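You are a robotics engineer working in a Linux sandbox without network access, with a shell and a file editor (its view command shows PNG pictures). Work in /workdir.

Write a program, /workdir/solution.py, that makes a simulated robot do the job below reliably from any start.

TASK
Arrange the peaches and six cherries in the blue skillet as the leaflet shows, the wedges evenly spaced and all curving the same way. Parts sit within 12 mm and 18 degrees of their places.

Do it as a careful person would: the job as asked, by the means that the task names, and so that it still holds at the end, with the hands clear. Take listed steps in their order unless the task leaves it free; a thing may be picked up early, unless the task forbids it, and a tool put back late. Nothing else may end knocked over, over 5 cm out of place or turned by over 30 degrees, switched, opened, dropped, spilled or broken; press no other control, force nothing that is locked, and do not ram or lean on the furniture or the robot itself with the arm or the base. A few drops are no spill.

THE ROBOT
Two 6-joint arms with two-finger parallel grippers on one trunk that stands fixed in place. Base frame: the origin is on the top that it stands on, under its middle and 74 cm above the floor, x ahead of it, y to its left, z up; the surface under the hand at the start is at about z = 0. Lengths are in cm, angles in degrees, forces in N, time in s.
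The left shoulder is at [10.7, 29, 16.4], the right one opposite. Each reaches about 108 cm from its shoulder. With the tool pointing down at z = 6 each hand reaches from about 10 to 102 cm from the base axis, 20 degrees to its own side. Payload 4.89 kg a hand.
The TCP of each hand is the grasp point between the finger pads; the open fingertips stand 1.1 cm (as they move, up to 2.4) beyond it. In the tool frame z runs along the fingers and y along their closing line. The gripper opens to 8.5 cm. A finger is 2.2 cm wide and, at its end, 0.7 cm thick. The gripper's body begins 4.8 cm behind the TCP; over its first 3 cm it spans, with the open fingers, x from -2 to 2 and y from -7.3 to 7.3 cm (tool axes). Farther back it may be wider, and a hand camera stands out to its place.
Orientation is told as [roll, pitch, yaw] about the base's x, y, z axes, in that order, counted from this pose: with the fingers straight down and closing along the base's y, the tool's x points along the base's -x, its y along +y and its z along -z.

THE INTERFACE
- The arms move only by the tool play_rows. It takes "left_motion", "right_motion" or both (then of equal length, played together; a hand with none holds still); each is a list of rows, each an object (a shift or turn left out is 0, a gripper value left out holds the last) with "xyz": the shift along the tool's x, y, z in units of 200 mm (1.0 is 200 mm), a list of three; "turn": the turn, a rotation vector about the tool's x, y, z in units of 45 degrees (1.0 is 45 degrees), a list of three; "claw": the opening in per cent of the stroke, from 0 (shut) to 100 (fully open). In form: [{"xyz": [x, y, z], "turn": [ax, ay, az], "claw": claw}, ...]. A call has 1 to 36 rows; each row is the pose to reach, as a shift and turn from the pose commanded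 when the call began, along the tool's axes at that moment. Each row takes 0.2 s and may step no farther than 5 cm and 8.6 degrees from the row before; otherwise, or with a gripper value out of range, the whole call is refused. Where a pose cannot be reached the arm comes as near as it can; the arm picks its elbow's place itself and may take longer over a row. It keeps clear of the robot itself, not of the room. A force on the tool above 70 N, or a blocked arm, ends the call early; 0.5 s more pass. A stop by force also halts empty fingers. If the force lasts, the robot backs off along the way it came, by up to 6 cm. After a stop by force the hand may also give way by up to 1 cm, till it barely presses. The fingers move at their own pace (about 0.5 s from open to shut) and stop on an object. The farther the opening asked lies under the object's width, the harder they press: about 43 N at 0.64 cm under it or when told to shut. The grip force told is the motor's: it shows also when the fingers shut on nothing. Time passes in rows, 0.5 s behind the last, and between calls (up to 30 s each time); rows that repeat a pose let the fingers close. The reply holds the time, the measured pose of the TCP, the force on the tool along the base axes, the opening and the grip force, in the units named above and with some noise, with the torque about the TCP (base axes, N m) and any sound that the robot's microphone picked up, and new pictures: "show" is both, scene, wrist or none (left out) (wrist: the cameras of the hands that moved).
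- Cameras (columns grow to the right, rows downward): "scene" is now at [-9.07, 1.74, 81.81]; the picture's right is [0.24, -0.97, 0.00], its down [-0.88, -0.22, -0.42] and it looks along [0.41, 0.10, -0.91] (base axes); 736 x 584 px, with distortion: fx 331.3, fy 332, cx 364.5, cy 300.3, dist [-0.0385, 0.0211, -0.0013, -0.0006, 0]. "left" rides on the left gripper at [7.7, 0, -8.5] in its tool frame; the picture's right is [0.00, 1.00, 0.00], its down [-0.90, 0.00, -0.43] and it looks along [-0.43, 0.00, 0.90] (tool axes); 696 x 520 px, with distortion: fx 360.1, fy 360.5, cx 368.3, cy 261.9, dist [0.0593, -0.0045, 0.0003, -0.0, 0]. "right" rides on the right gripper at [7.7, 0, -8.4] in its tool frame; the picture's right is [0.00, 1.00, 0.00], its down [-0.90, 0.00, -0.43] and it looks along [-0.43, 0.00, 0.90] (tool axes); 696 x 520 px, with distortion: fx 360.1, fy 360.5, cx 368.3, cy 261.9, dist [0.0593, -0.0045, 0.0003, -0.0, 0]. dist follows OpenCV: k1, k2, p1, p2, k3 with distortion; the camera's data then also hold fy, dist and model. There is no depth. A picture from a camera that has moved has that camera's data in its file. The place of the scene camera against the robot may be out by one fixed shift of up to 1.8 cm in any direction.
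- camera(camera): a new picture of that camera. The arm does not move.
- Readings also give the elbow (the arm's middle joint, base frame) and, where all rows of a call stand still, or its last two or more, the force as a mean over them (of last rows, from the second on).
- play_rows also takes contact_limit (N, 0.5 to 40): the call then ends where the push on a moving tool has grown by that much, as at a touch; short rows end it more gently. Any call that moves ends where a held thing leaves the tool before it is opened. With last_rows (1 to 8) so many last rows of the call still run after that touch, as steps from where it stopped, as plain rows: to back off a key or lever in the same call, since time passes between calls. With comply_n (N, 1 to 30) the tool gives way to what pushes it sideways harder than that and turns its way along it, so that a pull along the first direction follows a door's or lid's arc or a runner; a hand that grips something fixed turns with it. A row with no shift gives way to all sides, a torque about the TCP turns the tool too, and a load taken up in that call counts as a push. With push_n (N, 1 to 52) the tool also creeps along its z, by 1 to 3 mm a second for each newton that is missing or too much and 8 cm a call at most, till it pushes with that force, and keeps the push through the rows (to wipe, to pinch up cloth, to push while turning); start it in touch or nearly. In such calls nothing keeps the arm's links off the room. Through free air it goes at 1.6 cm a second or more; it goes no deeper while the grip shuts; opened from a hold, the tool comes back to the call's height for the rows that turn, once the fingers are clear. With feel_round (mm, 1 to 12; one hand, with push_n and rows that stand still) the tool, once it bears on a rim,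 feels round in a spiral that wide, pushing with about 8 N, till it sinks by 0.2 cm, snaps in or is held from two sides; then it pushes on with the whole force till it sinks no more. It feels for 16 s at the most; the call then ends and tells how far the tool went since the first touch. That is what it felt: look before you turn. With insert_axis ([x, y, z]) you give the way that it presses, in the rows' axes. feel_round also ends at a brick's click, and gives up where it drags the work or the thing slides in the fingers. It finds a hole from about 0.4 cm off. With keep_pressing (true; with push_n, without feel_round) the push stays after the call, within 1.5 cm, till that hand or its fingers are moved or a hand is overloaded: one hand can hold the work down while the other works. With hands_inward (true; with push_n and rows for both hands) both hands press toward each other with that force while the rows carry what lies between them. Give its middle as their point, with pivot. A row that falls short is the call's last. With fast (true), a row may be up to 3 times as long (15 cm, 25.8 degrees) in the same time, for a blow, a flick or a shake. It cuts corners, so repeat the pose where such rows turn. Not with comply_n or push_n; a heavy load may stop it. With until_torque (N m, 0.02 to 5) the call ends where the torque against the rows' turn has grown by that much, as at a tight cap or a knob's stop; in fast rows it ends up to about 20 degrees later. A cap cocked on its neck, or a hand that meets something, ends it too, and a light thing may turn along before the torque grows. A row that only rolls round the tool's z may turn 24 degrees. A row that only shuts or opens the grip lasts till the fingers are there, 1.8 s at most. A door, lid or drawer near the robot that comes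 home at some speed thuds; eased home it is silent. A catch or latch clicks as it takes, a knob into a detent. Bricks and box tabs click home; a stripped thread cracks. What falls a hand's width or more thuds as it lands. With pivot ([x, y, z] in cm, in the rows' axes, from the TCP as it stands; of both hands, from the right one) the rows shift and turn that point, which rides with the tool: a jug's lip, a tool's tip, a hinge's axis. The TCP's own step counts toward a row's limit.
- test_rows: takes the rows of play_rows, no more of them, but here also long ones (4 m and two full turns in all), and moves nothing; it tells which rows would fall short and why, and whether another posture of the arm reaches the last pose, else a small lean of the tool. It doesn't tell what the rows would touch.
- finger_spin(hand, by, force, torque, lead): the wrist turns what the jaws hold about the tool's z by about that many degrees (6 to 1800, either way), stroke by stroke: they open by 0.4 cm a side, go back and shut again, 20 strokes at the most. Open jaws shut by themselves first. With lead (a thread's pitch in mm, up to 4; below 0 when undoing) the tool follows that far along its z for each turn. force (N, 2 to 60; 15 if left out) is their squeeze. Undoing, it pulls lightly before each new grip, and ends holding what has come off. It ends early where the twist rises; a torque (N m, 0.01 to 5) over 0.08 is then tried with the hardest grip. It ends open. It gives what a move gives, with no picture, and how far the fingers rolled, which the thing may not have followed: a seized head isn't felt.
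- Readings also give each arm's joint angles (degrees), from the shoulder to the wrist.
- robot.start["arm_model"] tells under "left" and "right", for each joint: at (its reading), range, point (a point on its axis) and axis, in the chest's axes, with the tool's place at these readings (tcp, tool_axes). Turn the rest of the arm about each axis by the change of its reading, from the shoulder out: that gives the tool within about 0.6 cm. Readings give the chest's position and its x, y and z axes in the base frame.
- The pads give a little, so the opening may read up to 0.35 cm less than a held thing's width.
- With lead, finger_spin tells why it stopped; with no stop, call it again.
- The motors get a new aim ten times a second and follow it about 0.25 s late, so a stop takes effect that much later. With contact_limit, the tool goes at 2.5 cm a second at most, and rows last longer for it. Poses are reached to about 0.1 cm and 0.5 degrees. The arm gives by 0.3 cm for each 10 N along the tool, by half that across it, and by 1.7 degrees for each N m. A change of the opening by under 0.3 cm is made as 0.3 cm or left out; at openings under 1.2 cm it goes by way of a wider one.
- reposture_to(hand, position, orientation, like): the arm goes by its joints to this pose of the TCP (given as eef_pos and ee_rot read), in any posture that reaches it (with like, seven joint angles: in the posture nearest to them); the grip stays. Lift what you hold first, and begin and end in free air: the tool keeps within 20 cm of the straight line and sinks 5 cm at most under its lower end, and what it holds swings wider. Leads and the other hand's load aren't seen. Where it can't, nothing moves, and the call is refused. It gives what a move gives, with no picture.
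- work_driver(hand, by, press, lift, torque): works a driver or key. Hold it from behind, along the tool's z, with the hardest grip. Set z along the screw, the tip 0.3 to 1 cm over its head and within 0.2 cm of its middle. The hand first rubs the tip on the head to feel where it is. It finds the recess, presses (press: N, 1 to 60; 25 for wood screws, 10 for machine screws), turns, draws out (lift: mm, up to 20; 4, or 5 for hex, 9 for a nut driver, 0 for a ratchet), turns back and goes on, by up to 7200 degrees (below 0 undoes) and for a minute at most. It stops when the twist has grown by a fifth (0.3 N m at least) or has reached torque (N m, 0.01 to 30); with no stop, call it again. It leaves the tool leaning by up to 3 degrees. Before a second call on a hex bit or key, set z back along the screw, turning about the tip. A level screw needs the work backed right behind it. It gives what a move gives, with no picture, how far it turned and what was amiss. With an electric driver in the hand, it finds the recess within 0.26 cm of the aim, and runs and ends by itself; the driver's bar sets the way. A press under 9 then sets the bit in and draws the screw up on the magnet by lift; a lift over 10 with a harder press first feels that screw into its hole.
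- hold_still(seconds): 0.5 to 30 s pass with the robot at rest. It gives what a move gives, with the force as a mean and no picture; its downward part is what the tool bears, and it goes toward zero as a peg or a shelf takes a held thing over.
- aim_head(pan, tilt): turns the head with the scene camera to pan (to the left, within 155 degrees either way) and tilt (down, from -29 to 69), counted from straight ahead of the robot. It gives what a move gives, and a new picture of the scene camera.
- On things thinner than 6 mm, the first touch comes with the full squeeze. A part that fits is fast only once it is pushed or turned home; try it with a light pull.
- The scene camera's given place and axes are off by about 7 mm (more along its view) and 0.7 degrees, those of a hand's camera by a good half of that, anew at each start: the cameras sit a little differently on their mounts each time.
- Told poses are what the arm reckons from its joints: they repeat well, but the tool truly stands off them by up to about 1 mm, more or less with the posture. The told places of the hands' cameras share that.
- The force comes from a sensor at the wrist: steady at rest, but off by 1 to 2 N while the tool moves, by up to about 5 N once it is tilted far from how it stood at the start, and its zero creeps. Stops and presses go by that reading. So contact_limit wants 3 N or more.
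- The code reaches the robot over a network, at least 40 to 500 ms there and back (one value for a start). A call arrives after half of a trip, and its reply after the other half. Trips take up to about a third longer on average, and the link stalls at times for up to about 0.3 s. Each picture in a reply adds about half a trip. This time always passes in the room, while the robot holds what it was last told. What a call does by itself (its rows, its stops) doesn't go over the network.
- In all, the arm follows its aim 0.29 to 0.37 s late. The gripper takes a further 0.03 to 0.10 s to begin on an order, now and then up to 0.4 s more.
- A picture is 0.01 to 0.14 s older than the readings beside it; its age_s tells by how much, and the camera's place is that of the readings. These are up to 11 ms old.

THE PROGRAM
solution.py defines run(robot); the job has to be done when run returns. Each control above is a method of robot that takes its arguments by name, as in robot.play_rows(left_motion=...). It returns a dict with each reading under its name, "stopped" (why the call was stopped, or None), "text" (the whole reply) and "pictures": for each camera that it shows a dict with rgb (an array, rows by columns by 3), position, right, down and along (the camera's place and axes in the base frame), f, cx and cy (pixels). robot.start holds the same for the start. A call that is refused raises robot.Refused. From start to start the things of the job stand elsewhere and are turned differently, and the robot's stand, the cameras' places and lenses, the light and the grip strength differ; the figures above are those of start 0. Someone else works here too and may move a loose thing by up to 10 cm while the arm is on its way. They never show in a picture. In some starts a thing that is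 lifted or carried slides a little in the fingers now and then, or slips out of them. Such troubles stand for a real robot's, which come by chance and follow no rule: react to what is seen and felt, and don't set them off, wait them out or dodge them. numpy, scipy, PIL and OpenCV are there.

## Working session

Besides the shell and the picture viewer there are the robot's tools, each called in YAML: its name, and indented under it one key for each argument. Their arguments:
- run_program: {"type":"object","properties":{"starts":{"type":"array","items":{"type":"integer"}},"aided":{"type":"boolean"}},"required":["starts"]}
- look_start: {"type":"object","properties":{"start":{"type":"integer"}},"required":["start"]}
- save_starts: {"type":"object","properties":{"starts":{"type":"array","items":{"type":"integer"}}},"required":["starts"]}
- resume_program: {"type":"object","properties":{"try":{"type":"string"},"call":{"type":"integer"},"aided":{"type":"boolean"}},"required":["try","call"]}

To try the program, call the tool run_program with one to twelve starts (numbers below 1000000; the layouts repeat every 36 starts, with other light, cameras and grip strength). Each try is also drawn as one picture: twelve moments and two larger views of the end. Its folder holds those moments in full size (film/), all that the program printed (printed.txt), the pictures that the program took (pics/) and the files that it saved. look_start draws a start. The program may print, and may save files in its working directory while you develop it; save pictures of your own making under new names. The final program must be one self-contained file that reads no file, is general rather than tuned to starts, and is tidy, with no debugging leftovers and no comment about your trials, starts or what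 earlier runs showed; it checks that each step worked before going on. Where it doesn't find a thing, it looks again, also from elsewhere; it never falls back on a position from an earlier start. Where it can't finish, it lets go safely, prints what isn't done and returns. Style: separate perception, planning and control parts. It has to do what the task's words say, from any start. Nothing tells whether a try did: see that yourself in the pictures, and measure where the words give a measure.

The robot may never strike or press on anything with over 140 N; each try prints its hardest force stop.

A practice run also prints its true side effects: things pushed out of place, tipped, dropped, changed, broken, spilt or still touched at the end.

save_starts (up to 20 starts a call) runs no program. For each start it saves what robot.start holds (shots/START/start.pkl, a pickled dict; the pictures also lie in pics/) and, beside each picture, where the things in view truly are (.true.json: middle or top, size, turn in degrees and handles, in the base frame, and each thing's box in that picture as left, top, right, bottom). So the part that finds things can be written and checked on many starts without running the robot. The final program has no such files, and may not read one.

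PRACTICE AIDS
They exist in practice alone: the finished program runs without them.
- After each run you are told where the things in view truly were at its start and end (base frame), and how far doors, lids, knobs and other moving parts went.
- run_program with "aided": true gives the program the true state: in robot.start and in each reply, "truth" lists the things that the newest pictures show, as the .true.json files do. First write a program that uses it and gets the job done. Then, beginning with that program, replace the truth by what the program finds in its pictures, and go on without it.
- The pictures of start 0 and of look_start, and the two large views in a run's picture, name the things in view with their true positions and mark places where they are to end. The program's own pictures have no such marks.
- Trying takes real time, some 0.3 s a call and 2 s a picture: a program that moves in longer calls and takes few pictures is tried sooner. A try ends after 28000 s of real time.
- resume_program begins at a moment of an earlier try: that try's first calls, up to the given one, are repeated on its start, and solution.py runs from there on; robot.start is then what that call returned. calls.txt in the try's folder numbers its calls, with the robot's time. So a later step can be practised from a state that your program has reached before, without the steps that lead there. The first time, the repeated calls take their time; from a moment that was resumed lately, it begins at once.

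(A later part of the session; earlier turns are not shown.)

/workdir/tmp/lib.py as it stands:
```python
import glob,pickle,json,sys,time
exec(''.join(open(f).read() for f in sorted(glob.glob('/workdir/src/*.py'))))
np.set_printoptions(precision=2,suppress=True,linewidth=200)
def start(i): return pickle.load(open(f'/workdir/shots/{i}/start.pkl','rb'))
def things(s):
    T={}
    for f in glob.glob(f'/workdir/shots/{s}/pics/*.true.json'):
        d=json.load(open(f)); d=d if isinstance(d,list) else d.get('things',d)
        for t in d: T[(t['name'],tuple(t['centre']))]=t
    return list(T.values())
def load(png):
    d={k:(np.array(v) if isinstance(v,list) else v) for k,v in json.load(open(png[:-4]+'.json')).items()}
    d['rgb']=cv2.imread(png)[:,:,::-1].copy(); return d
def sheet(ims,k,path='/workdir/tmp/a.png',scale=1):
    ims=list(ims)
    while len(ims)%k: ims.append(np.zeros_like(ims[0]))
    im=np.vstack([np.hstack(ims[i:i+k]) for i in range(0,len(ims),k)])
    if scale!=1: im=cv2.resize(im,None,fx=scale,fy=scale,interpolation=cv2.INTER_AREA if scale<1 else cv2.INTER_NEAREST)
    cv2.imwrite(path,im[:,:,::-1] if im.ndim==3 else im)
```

```bash
cd /workdir && wc -l src/*.py dev/*.py tmp/lib.py && cat src/10_geometry.py src/20_things.py
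```

```text
   104 src/10_geometry.py
    95 src/20_things.py
   170 src/30_pictures.py
   306 src/40_planning.py
   168 src/50_control.py
   202 src/60_job.py
     1 dev/aided.py
    69 dev/base.py
    45 dev/base2.py
   116 dev/core.py
    21 dev/e1.py
    36 dev/e10.py
    28 dev/e11.py
    34 dev/e12.py
    43 dev/e13.py
    14 dev/e14.py
    40 dev/e15.py
    28 dev/e16.py
    50 dev/e17.py
    57 dev/e18.py
    48 dev/e19.py
    35 dev/e2.py
    21 dev/e20.py
    27 dev/e21.py
    40 dev/e22.py
    47 dev/e23.py
    43 dev/e24.py
    15 dev/e25.py
    38 dev/e26.py
    30 dev/e3.py
    44 dev/e4.py
     9 dev/e5.py
    30 dev/e6.py
    44 dev/e7.py
    41 dev/e8.py
    15 dev/e9.py
    75 dev/harness.py
    19 tmp/lib.py
  2248 total
"""Lay a peach half, ten peach wedges and six cherries in the skillet as the leaflet shows.

Lengths are in cm, angles in degrees, forces in N, places in the robot's base frame.
The parts of this file are: geometry, perception, planning, control and the job itself.
"""
import math
import re
from collections import Counter
from dataclasses import dataclass, field, replace
from functools import cached_property
from itertools import product

import cv2
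import numpy as np
from scipy.optimize import least_squares, minimize
from scipy.spatial.transform import Rotation

# ======================================================================================
# Geometry
# ======================================================================================

X_AXIS, Y_AXIS, UP = np.eye(3)
TOOL_DOWN = np.diag([-1.0, 1.0, -1.0])


def turn(axis, degrees):
    """The rotation about a unit axis."""
    x, y, z = axis
    cross = np.array([[0, -z, y], [z, 0, -x], [-y, x, 0]])
    angle = math.radians(degrees)
    return np.eye(3) + math.sin(angle) * cross + (1 - math.cos(angle)) * cross @ cross


def heading(degrees):
    """The level unit vector at this bearing."""
    return np.array([math.cos(math.radians(degrees)), math.sin(math.radians(degrees)), 0.0])


def bearing(vector):
    return math.degrees(math.atan2(vector[1], vector[0]))


def wrap(degrees):
    return (degrees + 180) % 360 - 180


def apart(a, b):
    """The level distance between two points."""
    return math.hypot(a[0] - b[0], a[1] - b[1])


def tipping(back):
    """The least rotation that brings the vertical onto the unit vector `back`."""
    axis = np.cross(UP, back)
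    sine = np.linalg.norm(axis)
    return np.eye(3) if sine < 1e-9 else turn(axis / sine, math.degrees(math.atan2(sine, back[2])))


@dataclass
class Pose:
    """A place of the TCP and the tool's axes (the columns of R)."""
    p: np.ndarray
    R: np.ndarray

    def shifted(self, shift):
        return Pose(self.p + shift, self.R)

    def raised(self, height):
        return self.shifted(UP * height)

    def to_base(self, points):
        return self.p + np.asarray(points) @ self.R.T

    @property
    def back(self):
        """The direction from the fingertips to the wrist."""
        return -self.R[:, 2]

    @property
    def spin(self):
        """The yaw that the tool would have if it were stood upright."""
        return bearing(tipping(self.back).T @ -self.R[:, 0])


def tool_axes(spin, tilt=0.0, toward=0.0):
    """The tool spun about the vertical, then tilted with its wrist toward a bearing."""
    return turn(heading(toward + 90), tilt) @ turn(UP, spin) @ TOOL_DOWN


def around(count):
    """So many level unit vectors, evenly spread from bearing 0."""
    angles = np.linspace(0, 2 * math.pi, count, endpoint=False)
    return np.column_stack([np.cos(angles), np.sin(angles), np.zeros(count)])


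def inside_by(polygon, point):
    """How far a point lies inside a level polygon; below zero if it lies outside."""
    return cv2.pointPolygonTest(np.float32(polygon[:, :2]), (float(point[0]), float(point[1])), True)


def along_outline(polygon, spacing):
    """Points on the sides of a closed polygon, no farther apart than the spacing."""
    return np.vstack([np.linspace(a, b, math.ceil(apart(a, b) / spacing) + 1)
                      for a, b in zip(polygon, np.roll(polygon, -1, axis=0))])


# ======================================================================================
# The things and the leaflet's pattern
# ======================================================================================

RIM_RADIUS, RIM_HEIGHT, RIM_WIDTH = 13.2, 5.9, 0.5
CARAMEL_RADIUS, CARAMEL_HEIGHT = 12.5, 0.9
HANDLE_REACH, HANDLE_HEIGHT = 25.8, 5.0
TRAY_FLOOR, TRAY_RIM_HEIGHT, TRAY_RIM_WIDTH = 0.5, 1.4, 0.8


def wedge_surface():
    """A wedge that lies on a cut face, its length along x and its rounded back toward +y."""
    x = np.linspace(-3.1, 3.1, 15)[:, None]
    outer = np.sqrt(3.2 ** 2 - x ** 2) - 0.62
    inner = np.minimum(outer, 0.6 * (1 - (x / 3.1) ** 2))
    radius = np.hstack([inner, (inner + outer) / 2, outer, outer, outer, outer, (inner + outer) / 2, inner])
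    angle = np.radians([0, 0, 0, 17, 33, 50, 50, 50])
    return np.dstack([x + 0 * radius, radius * np.cos(angle) - 1.18, radius * np.sin(angle)])


def round_surface(profile):
    """The body that a list of (radius, height) sweeps about the vertical."""
    return np.array([around(20) * radius + UP * height for radius, height in profile])


@dataclass(frozen=True, eq=False)
class Kind:
    """A kind of fruit: its shape (as rings of points) and the openings of the jaws for it."""
    name: str
    surface: np.ndarray
    open_gap: float
    near_gap: float
    held_gap: float
    asked_gap: float
    release_gap: float


HALF = Kind('peach half', round_surface([(0.9, 0), (1.9, 0.6), (2.55, 1.4), (2.8, 2.3), (1.5, 2.3)]),
            open_gap=7.0, near_gap=5.8, held_gap=5.1, asked_gap=4.7, release_gap=6.6)
WEDGE = Kind('peach wedge', wedge_surface(),
             open_gap=3.0, near_gap=1.9, held_gap=1.55, asked_gap=1.25, release_gap=2.4)
CHERRY = Kind('cherry', round_surface([(0.35, 0), (0.8, 0.35), (0.95, 0.85), (0.8, 1.35), (0.4, 1.7)]),
              open_gap=2.8, near_gap=2.15, held_gap=1.7, asked_gap=1.45, release_gap=2.3)


@dataclass(eq=False)
class Piece:
    """A piece of fruit, or a place for one. `at` is the point that it rests on."""
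    kind: Kind
    at: np.ndarray
    yaw: float = 0.0

    def surface(self):
        return self.at + self.kind.surface @ turn(UP, self.yaw).T


@dataclass
class Skillet:
    centre: np.ndarray
    handle: float

    def place(self, kind, radius, angle, height=CARAMEL_HEIGHT):
        direction = self.handle + angle
        return Piece(kind, self.centre + radius * heading(direction) + UP * height, direction)

    def pattern(self):
        """The places of the leaflet, grouped into its steps; angles count from the handle."""
        return [[self.place(HALF, 0, 0)],
                [self.place(WEDGE, 7.8, angle) for angle in range(0, 360, 36)],
                [self.place(CHERRY, 0, 0, CARAMEL_HEIGHT + 2.0)]
                + [self.place(CHERRY, 10.3, angle) for angle in range(18, 360, 72)]]


@dataclass
class World:
    """What is known of the worktop. A tray is given by its four corners."""
    skillet: Skillet
    trays: list = field(default_factory=list)
    pieces: list = field(default_factory=list)

    def floor_at(self, point):
        if apart(point, self.skillet.centre) < RIM_RADIUS:
            return CARAMEL_HEIGHT
        return TRAY_FLOOR if any(inside_by(tray, point) > 0 for tray in self.trays) else 0.0

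    def dishes_outline(self):
        """The convex outline round the skillet and the trays."""
        points = np.vstack([self.skillet.centre + around(24) * (RIM_RADIUS + RIM_WIDTH), *self.trays])
        return points[cv2.convexHull(np.float32(points[:, :2]), returnPoints=False)[:, 0]]

    def nearest(self, kind, point, within):
        near = [piece for piece in self.pieces if piece.kind is kind and apart(piece.at, point) < within]
        return min(near, key=lambda piece: apart(piece.at, point), default=None)
```

```bash
cd /workdir && cat src/30_pictures.py
```

```text
# ======================================================================================
# Perception
# ======================================================================================

class Picture:
    """A camera's picture, with the means to go between its pixels and places in the room.

    `misfit` corrects the camera's told place: a shift and a rotation vector in its own axes.
    `white` is the colour that the pale worktop has for this camera.
    """

    def __init__(self, data, misfit=None, white=None):
        self.data = data
        misfit = np.zeros(6) if misfit is None else misfit
        told = np.column_stack([data['right'], data['down'], data['along']])
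        self.position = data['position'] + told @ misfit[:3]
        self.axes = told @ Rotation.from_rotvec(misfit[3:], degrees=True).as_matrix()
        self.lens = np.array([[data['f'], 0, data['cx']], [0, data.get('fy', data['f']), data['cy']], [0, 0, 1]])
        self.distortion = np.array(data.get('dist', np.zeros(5)), float)
        self.rgb = data['rgb']
        self.white = self.worktop_colour() if white is None else white

    @cached_property
    def colour(self):
        """The picture with the worktop's colour as (1, 1, 1)."""
        return cv2.GaussianBlur(np.float32(self.rgb / self.white), (0, 0), 0.7)

    def worktop_colour(self):
        colours = self.sample(np.float32(self.rgb), level_grid(WORKTOP, 0, 1.0)).reshape(-1, 3)
        colours = colours[colours.max(axis=1) < 250]
        return np.median(colours[colours.min(axis=1) >= np.median(colours.min(axis=1))], axis=0)

    def project(self, points):
        """The pixels of these points; far outside the picture for points that lie out of view."""
        local = (points - self.position) @ self.axes
        depth = np.maximum(local[..., 2], 1e-3)
        x, y = np.clip(local[..., 0] / depth, -2, 2), np.clip(local[..., 1] / depth, -2, 2)
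        k1, k2, p1, p2, k3 = self.distortion
        r2 = x * x + y * y
        radial = 1 + r2 * (k1 + r2 * (k2 + r2 * k3))
        bent = np.stack([x * radial + 2 * p1 * x * y + p2 * (r2 + 2 * x * x),
                         y * radial + 2 * p2 * x * y + p1 * (r2 + 2 * y * y)], axis=-1)
        return np.where((r2 < 3)[..., None], bent * np.diag(self.lens)[:2] + self.lens[:2, 2], -1000)

    def on_level(self, pixels, height):
        """The points at this height that the pixels show."""
        flat = cv2.undistortPoints(np.float64(pixels).reshape(-1, 1, 2), self.lens, self.distortion)[:, 0]
        rays = np.column_stack([flat, np.ones(len(flat))]) @ self.axes.T
        return self.position + rays * ((height - self.position[2]) / rays[:, 2])[:, None]

    def sample(self, image, points):
        """The values of an image at a two-dimensional array of points; NaN where out of view."""
        pixels = np.float32(self.project(points))
        return cv2.remap(image, pixels, None, cv2.INTER_LINEAR, borderValue=(math.nan,) * 4)


WORKTOP = (0, 70, -60, 60)


def level_grid(bounds, height, spacing):
    x, y = np.meshgrid(np.arange(*bounds[:2], spacing), np.arange(*bounds[2:], spacing), indexing='ij')
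    return np.dstack([x, y, np.full(x.shape, float(height))])


def disc(inner, outer):
    """A kernel that takes the mean over a ring with these radii in pixels."""
    radius = np.hypot(*np.mgrid[-outer:outer + 1, -outer:outer + 1])
    ring = np.float32((radius >= inner) & (radius <= outer))
    return ring / ring.sum()


def blueness(picture):
    red, _, blue = cv2.split(picture.colour)
    return np.maximum(blue - 1.15 * red, 0)


# ---------------------------------------------------------------- the skillet

def spot_skillet(picture):
    """The rough middle of the skillet, as a warm-coloured disc in a dark ring; or None."""
    grid = level_grid(WORKTOP, RIM_HEIGHT - 1, 0.5)
    colour = picture.sample(picture.colour, grid)
    warm = np.float32(colour[..., 0] > 1.8 * colour[..., 2] + 0.05)
    dark = np.float32(colour[..., 0] < 0.3)
    score = cv2.filter2D(warm, -1, disc(0, 18)) * cv2.filter2D(dark, -1, disc(24, 27))
    best = np.unravel_index(np.argmax(score), score.shape)
    return grid[best] * [1, 1, 0] if score[best] > 0.25 else None


def rim_pixels(picture, centre, search):
    """The pixels where the skillet's inside meets its blue rim, sought round a rough middle."""
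    radii = RIM_RADIUS + np.arange(-search, search + 0.5, 0.04)
    points = centre + UP * RIM_HEIGHT + around(120)[:, None] * radii[:, None]
    blue = cv2.GaussianBlur(picture.sample(blueness(picture), points), (9, 1), 1.5)
    found = []
    for profile, line in zip(blue, points):
        if np.isnan(profile).any() or profile.max() < 0.07:
            continue
        first = np.argmax(profile > profile.max() / 2)
        if first > 0:
            share = (profile.max() / 2 - profile[first - 1]) / (profile[first] - profile[first - 1])
            found.append(line[first - 1] + share * (line[first] - line[first - 1]))
    return picture.project(np.reshape(found, (-1, 3)))


def rim_errors(picture, pixels, centre):
    return np.hypot(*(picture.on_level(pixels, RIM_HEIGHT)[:, :2] - centre[:2]).T) - RIM_RADIUS


def fit_rim(picture, centre, search):
    """The middle of the rim that is seen near a rough middle, or None if too little of it fits."""
    for width, tolerance in ((search, 0.4), (0.7, 0.15)):
        pixels = rim_pixels(picture, centre, width)
        if len(pixels) < 20:
            return None
        fit = least_squares(lambda xy: rim_errors(picture, pixels, xy), centre[:2], loss='cauchy', f_scale=tolerance)
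        centre = np.append(fit.x, 0)
    return centre if np.sum(np.abs(fit.fun) < 0.3) >= 20 else None


def find_handle(picture, centre):
    """The bearing of the skillet's handle, or None if the picture does not show it."""
    directions = around(720)
    points = centre + UP * HANDLE_HEIGHT + directions[:, None] * np.arange(15.5, 21, 0.25)[:, None]
    blue = picture.sample(blueness(picture), points)
    share = np.mean(blue > 0.06, axis=1)
    offsets = np.arange(-24, 25)
    windows = (np.arange(720)[:, None] + offsets) % 720
    scores = share[windows] @ np.where(np.abs(offsets) < 8, 1 / 15, np.where(np.abs(offsets) > 14, -1 / 20, 0))
    window = windows[np.argmax(scores)]
    if scores.max() < 0.7 or np.isnan(blue[window]).any():
        return None
    return bearing(share[window] @ directions[window])


def calibrate(views, centre):
    """A hand camera's misfit and the skillet's middle, from several views of the rim."""
    misfit = np.zeros(6)
    for search in (1.5, 0.6):
        pictures = [Picture(view.data, misfit, view.white) for view in views]
        rims = [(picture, rim_pixels(picture, centre, search)) for picture in pictures]

        def errors(x):
            parts = [rim_errors(Picture(picture.data, x[:6], picture.white), pixels, x[6:]) / 0.06
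                     for picture, pixels in rims if len(pixels)]
            return np.concatenate(parts + [x[:6] / 0.3])

        fit = least_squares(errors, np.r_[misfit, centre[:2]], loss='cauchy', f_scale=3 * search)
        misfit, centre = fit.x[:6], np.append(fit.x[6:], 0)
    return misfit, centre


# ---------------------------------------------------------------- the trays

def find_trays(picture):
    """The corners of the green trays, as far as the picture shows them."""
    spacing = 0.15
    grid = level_grid(WORKTOP, TRAY_RIM_HEIGHT, spacing)
    red, green, blue = cv2.split(picture.sample(picture.colour, grid))
    mask = np.uint8((green > 1.12 * red + 0.02) & (green > 1.04 * blue))
    mask = cv2.morphologyEx(mask, cv2.MORPH_OPEN, np.ones((3, 3)))
    mask = cv2.morphologyEx(mask, cv2.MORPH_CLOSE, np.ones((7, 7)))
    trays = []
    for contour in cv2.findContours(mask, cv2.RETR_EXTERNAL, cv2.CHAIN_APPROX_SIMPLE)[0]:
        if cv2.contourArea(contour) * spacing ** 2 > 50:
            corners = cv2.boxPoints(cv2.minAreaRect(contour))[:, ::-1] * spacing + grid[0, 0, :2]
            trays.append(np.column_stack([corners, np.zeros(4)]))
    return trays
```

```bash
cd /workdir && cat src/40_planning.py
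```

```text
# ======================================================================================
# Planning
# ======================================================================================

TRAVEL_HEIGHT = 11.0
FINGER_HALF_WIDTH, FINGER_THICKNESS = 1.1, 0.7


# ---------------------------------------------------------------- the arms' reach

class Kinematics:
    """An arm's joints, from the robot's own model of it, in the posture that it starts in."""

    def __init__(self, model, chest):
        moving = [i for i, (low, high) in enumerate(model['range']) if high > low]
        self.zero = np.array(model['at'])[moving]
        self.limits = np.array(model['range'])[moving] + np.outer([5, 5, 6, 5, 5, 5], [1, -1])
        self.points = np.array(model['point'])[moving] + chest
        axes = np.array(model['axis'])[moving]
        self.axes = axes / np.linalg.norm(axes, axis=1)[:, None]
        self.tool = Pose(np.array(model['tcp']) + chest, np.array(model['tool_axes']).T)
        self.base = self.points[0] * [1, 1, 0]

    def forward(self, joints):
        """The tool's pose, and a point on and the direction of each joint's axis."""
        R, shift, points, axes = np.eye(3), np.zeros(3), [], []
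        for point, axis, angle in zip(self.points, self.axes, joints - self.zero):
            point, axis = R @ point + shift, R @ axis
            points.append(point)
            axes.append(axis)
            step = turn(axis, angle)
            R, shift = step @ R, step @ (shift - point) + point
        return Pose(R @ self.tool.p + shift, R @ self.tool.R), np.array(points), np.array(axes)

    def solve(self, pose):
        """The joint angles for a pose, whatever their limits; None if there are none."""
        joints = self.zero.copy()
        joints[0] += wrap(bearing(pose.p - self.base) - bearing(self.tool.p - self.base)) * self.axes[0, 2]
        for _ in range(30):
            now, points, axes = self.forward(joints)
            error = np.r_[pose.p - now.p, 30 * (now.back - pose.back)]
            if np.linalg.norm(error) < 0.05:
                roll = pose.R[:, 0] @ now.R[:, :2]
                joints[-1] = wrap(joints[-1] + bearing(roll) * np.sign(axes[-1] @ now.R[:, 2]))
                return joints
            jacobian = np.vstack([np.cross(axes, now.p - points).T, 30 * np.cross(axes, -now.back).T])[:, :-1]
            step = np.degrees(np.linalg.solve(jacobian.T @ jacobian + np.eye(5), jacobian.T @ error))
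            joints[:-1] += step * min(1, 30 / np.abs(step).max())
        return None

    def reaches(self, pose):
        joints = self.solve(pose)
        return joints is not None and bool(np.all((joints > self.limits[:, 0]) & (joints < self.limits[:, 1])))

    def between(self, a, b):
        """Poses on a straight line from a to b that spin the way round that the wrist allows."""
        from_joints, to_joints = self.solve(a), self.solve(b)
        spin = wrap(b.spin - a.spin)
        if from_joints is not None and to_joints is not None:
            change = (to_joints - from_joints) * np.sign(self.axes[:, 2])
            spin += 360 * round((change[0] + change[-1] - spin) / 360)
        count = max(1, math.ceil(abs(spin) / 40), math.ceil(apart(a.p, b.p) / 12))
        poses = []
        for share in np.arange(1, count + 1) / count:
            back = a.back + (b.back - a.back) * share
            axes = tipping(back / np.linalg.norm(back)) @ tool_axes(a.spin + spin * share)
            poses.append(Pose(a.p + (b.p - a.p) * share, axes))
        return poses

    def routes(self, a, b):
        """Ways from a to b that go up, across and down; the lowest first."""
        for height, swerve in ((TRAVEL_HEIGHT, 0), (TRAVEL_HEIGHT + 7, 0), (TRAVEL_HEIGHT + 15, 0), (30, 6)):
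            way = [hover(a, height)] + self.between(hover(a, height), hover(b, height))
            outward = [pose.shifted(swerve * heading(bearing(pose.p - self.base))) for pose in way[1:-1]]
            yield [way[0], *outward, way[-1], b]


def hover(pose, height=TRAVEL_HEIGHT):
    return pose.raised(max(0.0, height - pose.p[2]))


# ---------------------------------------------------------------- the hand's shape

def fingertip(gap):
    """How far the fingertips stand beyond the TCP at this opening; they swing on links."""
    link = 5.715
    return 2.4 - link + math.sqrt(link ** 2 - (gap / 2 - 0.5) ** 2)


def hand_boxes(gap):
    """The half of the hand at +y, as boxes (least x, y, z, most x, y, z) in the tool's axes."""
    pad, tip, side = gap / 2, fingertip(gap), FINGER_HALF_WIDTH
    return np.array([[-side, pad, tip - 0.8, side, pad + FINGER_THICKNESS, tip],
                     [-side, pad, tip - 4.4, side, pad + 1.3, tip - 0.8],
                     [-1.4, pad, tip - 7.0, 1.4, pad + 3.1, tip - 4.4],
                     [-2.0, -1, -10.0, 2.0, 6.2 + 0.13 * gap, -5.6],
                     [-4.5, -1, -30.0, 4.5, 4.5, -8.0],
                     [4.0, -1, -12.5, 10.2, 2.5, -7.0]])


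def clearance(pose, gap, points):
    """The least distance from the hand to these points; below zero where they lie inside it."""
    local = (points - pose.p) @ pose.R
    local[:, 1] = np.abs(local[:, 1])
    boxes = hand_boxes(gap)[:, None]
    beyond = np.maximum(boxes[..., :3] - local, local - boxes[..., 3:])
    distances = np.linalg.norm(np.maximum(beyond, 0), axis=-1) + np.minimum(beyond.max(axis=-1), 0)
    return distances.min(initial=10.0)


def fingertip_corners(R, gap):
    """The eight corners of the two fingertips, from the TCP."""
    return np.array([[x, side * (gap / 2 + y), fingertip(gap)] for x in (-FINGER_HALF_WIDTH, FINGER_HALF_WIDTH)
                     for side in (-1, 1) for y in (0, FINGER_THICKNESS)]) @ R.T


# ---------------------------------------------------------------- what is in the way

class Obstacles:
    """Points on all that a hand must keep off."""

    def __init__(self, world):
        centre, handle = world.skillet.centre, heading(world.skillet.handle)
        wall = [centre + around(120) * radius + UP * height for radius, height in
                ((CARAMEL_RADIUS, 1.5), (12.8, 3.5), (RIM_RADIUS, RIM_HEIGHT),
                 (RIM_RADIUS + RIM_WIDTH, RIM_HEIGHT), (RIM_RADIUS + RIM_WIDTH, 3.0))]
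        grip = [centre + np.outer(np.arange(RIM_RADIUS, HANDLE_REACH, 0.8), handle) + np.cross(UP, handle) * side
                + UP * height for side in (-1.6, 0, 1.6) for height in (2.5, RIM_HEIGHT)]
        rims = [along_outline(tray + 0.5 * np.sign(tray.mean(axis=0) - tray), 0.6) + UP * (TRAY_RIM_HEIGHT - 0.2)
                for tray in world.trays]
        self.dishes = np.vstack(wall + grip + rims)
        self.pieces = {piece: piece.surface().reshape(-1, 3) for piece in world.pieces}
        self.leaflet = self.leaflet_bound(world.dishes_outline())

    @staticmethod
    def leaflet_bound(outline):
        """The nearest that the leaflet can be, which leans back somewhere behind the dishes."""
        edge = along_outline(outline, 2.0)
        far_side = np.array([point for point in edge if inside_by(outline, point + X_AXIS) < -0.8])
        return np.vstack([far_side + X_AXIS * (0.5 + 0.38 * height) + UP * height for height in range(2, 27, 3)])

    def near(self, point, moved):
        """The points near a place, but for those of the piece that is being moved."""
        points = np.vstack([self.dishes] + [surface for piece, surface in self.pieces.items() if piece is not moved])
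        return points[np.hypot(*(points - point)[:, :2].T) < 14]

    def cost(self, pose, gap, moved):
        """How tight it is for the hand here; infinite if it does not fit."""
        room = clearance(pose, gap, self.near(pose.p, moved))
        if room < -0.35:
            return math.inf
        return 3 * max(0.0, 0.7 - room) + max(0.0, 0.5 - clearance(pose, gap, self.leaflet))


# ---------------------------------------------------------------- grasps

@dataclass(frozen=True)
class Hold:
    """How the jaws stand to a piece. Their spin and the bearing of their tilt count from its yaw."""
    spin: float
    tilt: float
    toward: float
    cost: float = 0.0


WEDGE_HOLDS = [Hold(0, 26, 90), Hold(180, 26, 90, cost=0.3)]
ROUND_HOLDS = [Hold(0, tilt, 0, cost=tilt / 15) for tilt in (0, 10, 20, 30, 38)]


def grasp_pose(piece, hold, gap):
    """The pose in which the jaws, at this opening, stand round a piece.

    A wedge would squirt out of upright jaws, so they lean toward its back, with the lower
    fingertip on the floor. Round fruit is taken at its widest.
    """
    R = tool_axes(piece.yaw + hold.spin, hold.tilt, piece.yaw + hold.toward)
    if piece.kind is WEDGE:
        middle = piece.at + 0.3 * heading(piece.yaw + 90) - R[:, 2] * fingertip(gap)
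        return Pose(np.append(middle[:2], piece.at[2] - fingertip_corners(R, gap)[:, 2].min()), R)
    height, depth = (2.2, 1.0) if piece.kind is HALF else (0.9, 0.45)
    tilt = math.radians(hold.tilt)
    depth = min(depth, (height - 0.15 - FINGER_HALF_WIDTH * math.sin(tilt)) / math.cos(tilt))
    return Pose(piece.at + UP * height - R[:, 2] * (fingertip(piece.kind.held_gap) - depth), R)


@dataclass(eq=False)
class Stance:
    """A way to stand the jaws round a piece or its place, turned as `piece` is."""
    piece: Piece
    hold: Hold
    pose: Pose
    cost: float


class Planner:
    """Chooses grasps for one arm. `can_go` asks the robot whether the arm gets to a pose."""

    def __init__(self, world, kinematics, can_go):
        self.kinematics, self.can_go = kinematics, can_go
        self.obstacles = Obstacles(world)
        self.checked = {}

    def stances(self, piece, hold, gap, moved, yaw_slack=(0,)):
        """The stances with this hold that fit, the best first. Round fruit may be taken from any side."""
        outward = bearing(piece.at - self.kinematics.base)
        if piece.kind is WEDGE:
            options = [(piece.yaw + slack, abs(slack) / 3) for slack in yaw_slack]
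        else:
            options = [(outward + spin, abs(spin) / 300) for spin in range(-180, 180, 15)]
        found = []
        for yaw, extra in options:
            turned = replace(piece, yaw=yaw)
            pose = grasp_pose(turned, hold, gap)
            found.append(Stance(turned, hold, pose, extra + self.obstacles.cost(pose, gap, moved)))
        return sorted((stance for stance in found if stance.cost < math.inf), key=lambda stance: stance.cost)

    def first_in_reach(self, stances):
        return next((stance for stance in stances
                     if self.kinematics.reaches(stance.pose) and self.can_go(stance.pose)), None)

    def pick_stance(self, piece, hold):
        if (piece, hold) not in self.checked:
            self.checked[piece, hold] = self.first_in_reach(self.stances(piece, hold, piece.kind.open_gap, piece))
        return self.checked[piece, hold]

    def place_stance(self, place, hold, moved):
        return self.first_in_reach(self.stances(place, hold, place.kind.release_gap, moved, (0, -3, 3, -6, 6)))

    def order(self, places, unfilled, loose):
        """The unfilled places, each with the pieces to try for it, in the order to serve them.

        A piece that lies on a place goes there. Next come the places that allow only one hold,
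        while there is still a choice of pieces. Pieces far from the arm's base go first.
        """
        loose = sorted(loose, key=lambda piece: -apart(piece.at, self.kinematics.base))
        ranked = []
        for index in unfilled:
            place = places[index]
            lying_there = [piece for piece in loose if apart(piece.at, place.at) < 2.5]
            costs = [stance.cost if self.kinematics.reaches(stance.pose) else 10 for hold in WEDGE_HOLDS
                     for stance in self.stances(place, hold, WEDGE.release_gap, None)] if place.kind is WEDGE else []
            ranked.append((not lying_there, -round(max(costs, default=0) / 3), index, lying_there or loose))
        return [(index, pieces) for *_, index, pieces in sorted(ranked, key=lambda entry: entry[:3])]

    def transfer(self, pieces, place):
        """The piece to bring to a place and the stance to take it in; None if none can be brought."""
        for piece in pieces:
            best, least = None, math.inf
            for hold in WEDGE_HOLDS if piece.kind is WEDGE else ROUND_HOLDS:
                pick = hold.cost < least and self.pick_stance(piece, hold)
                put = pick and self.place_stance(place, hold, piece)
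                if put and hold.cost + pick.cost + put.cost < least:
                    best, least = (piece, pick), hold.cost + pick.cost + put.cost
            if best:
                return best
        return None

    def view(self, point, height, spin):
        """An upright pose over a point, spun as near as can be to the spin asked; or None."""
        for lift in (0, 5, 10):
            for change in sorted(range(-180, 180, 20), key=abs):
                pose = Pose(np.append(point[:2], height + lift), tool_axes(spin + change))
                clear = clearance(pose, OPEN, self.obstacles.leaflet) > 0
                if clear and self.kinematics.reaches(pose) and self.can_go(pose):
                    return pose
        return None

    # A wedge whose back faces the arm's base is out of reach for the leaning jaws. A fingertip
    # that pushes on its back, off the middle, turns it by about half of the arc that it sweeps.

    def needed_turn(self, wedge):
        """The least turn that brings a wedge into reach, or None."""
        for angle in sorted(set(range(-120, 121, 10)) - {0}, key=abs):
            shift = turn(UP, wedge.yaw + angle / 2) @ [0.04 * angle, -0.035 * abs(angle), 0]
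            turned = Piece(WEDGE, wedge.at + shift, wedge.yaw + angle)
            if self.kinematics.reaches(grasp_pose(turned, WEDGE_HOLDS[0], WEDGE.open_gap)):
                return angle
        return None

    def push(self, wedge, angle):
        """The poses of a push that turns a wedge toward this angle, or None."""
        sense, sweep = -np.sign(angle), np.clip(abs(angle) / 0.47, 25, 45)
        contact, hub = np.array([2.07 * sense, 0.67, 0]), np.array([-1.25 * sense, 0.3, 0])
        path = [contact + [0.25 * sense, 0.6, 0]]
        path += [hub + turn(UP, -sense * swept) @ (contact - hub) for swept in np.linspace(0, sweep, 4)]
        path = wedge.at + np.array(path) @ turn(UP, wedge.yaw).T + UP * 0.15
        options = []
        for tilt, skew, flip in product((20, 28, 35), (0, -20, 20), (90, -90)):
            lean = wedge.yaw + 90 - sense * (90 - skew)
            R = tool_axes(lean + flip, tilt, lean)
            corners = fingertip_corners(R, PUSH_GAP)
            lower = corners[np.argsort(corners[:, 2])[:4]]
            corner = lower[np.argmax(lower @ -heading(lean + sense * 45))]
            poses = [Pose(point - [*corner[:2], lower[:, 2].min()], R) for point in path]
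            cost = max(self.obstacles.cost(pose, PUSH_GAP, wedge) for pose in (poses[0], poses[-1]))
            options.append((cost + tilt / 10 + abs(skew) / 40 + (skew > 0), poses))
        for cost, poses in sorted(options, key=lambda option: option[0]):
            ends = (poses[0], poses[-1])
            if cost < math.inf and all(map(self.kinematics.reaches, ends)) and all(map(self.can_go, ends)):
                return poses
        return None


OPEN, PUSH_GAP = 8.5, 6.0
```

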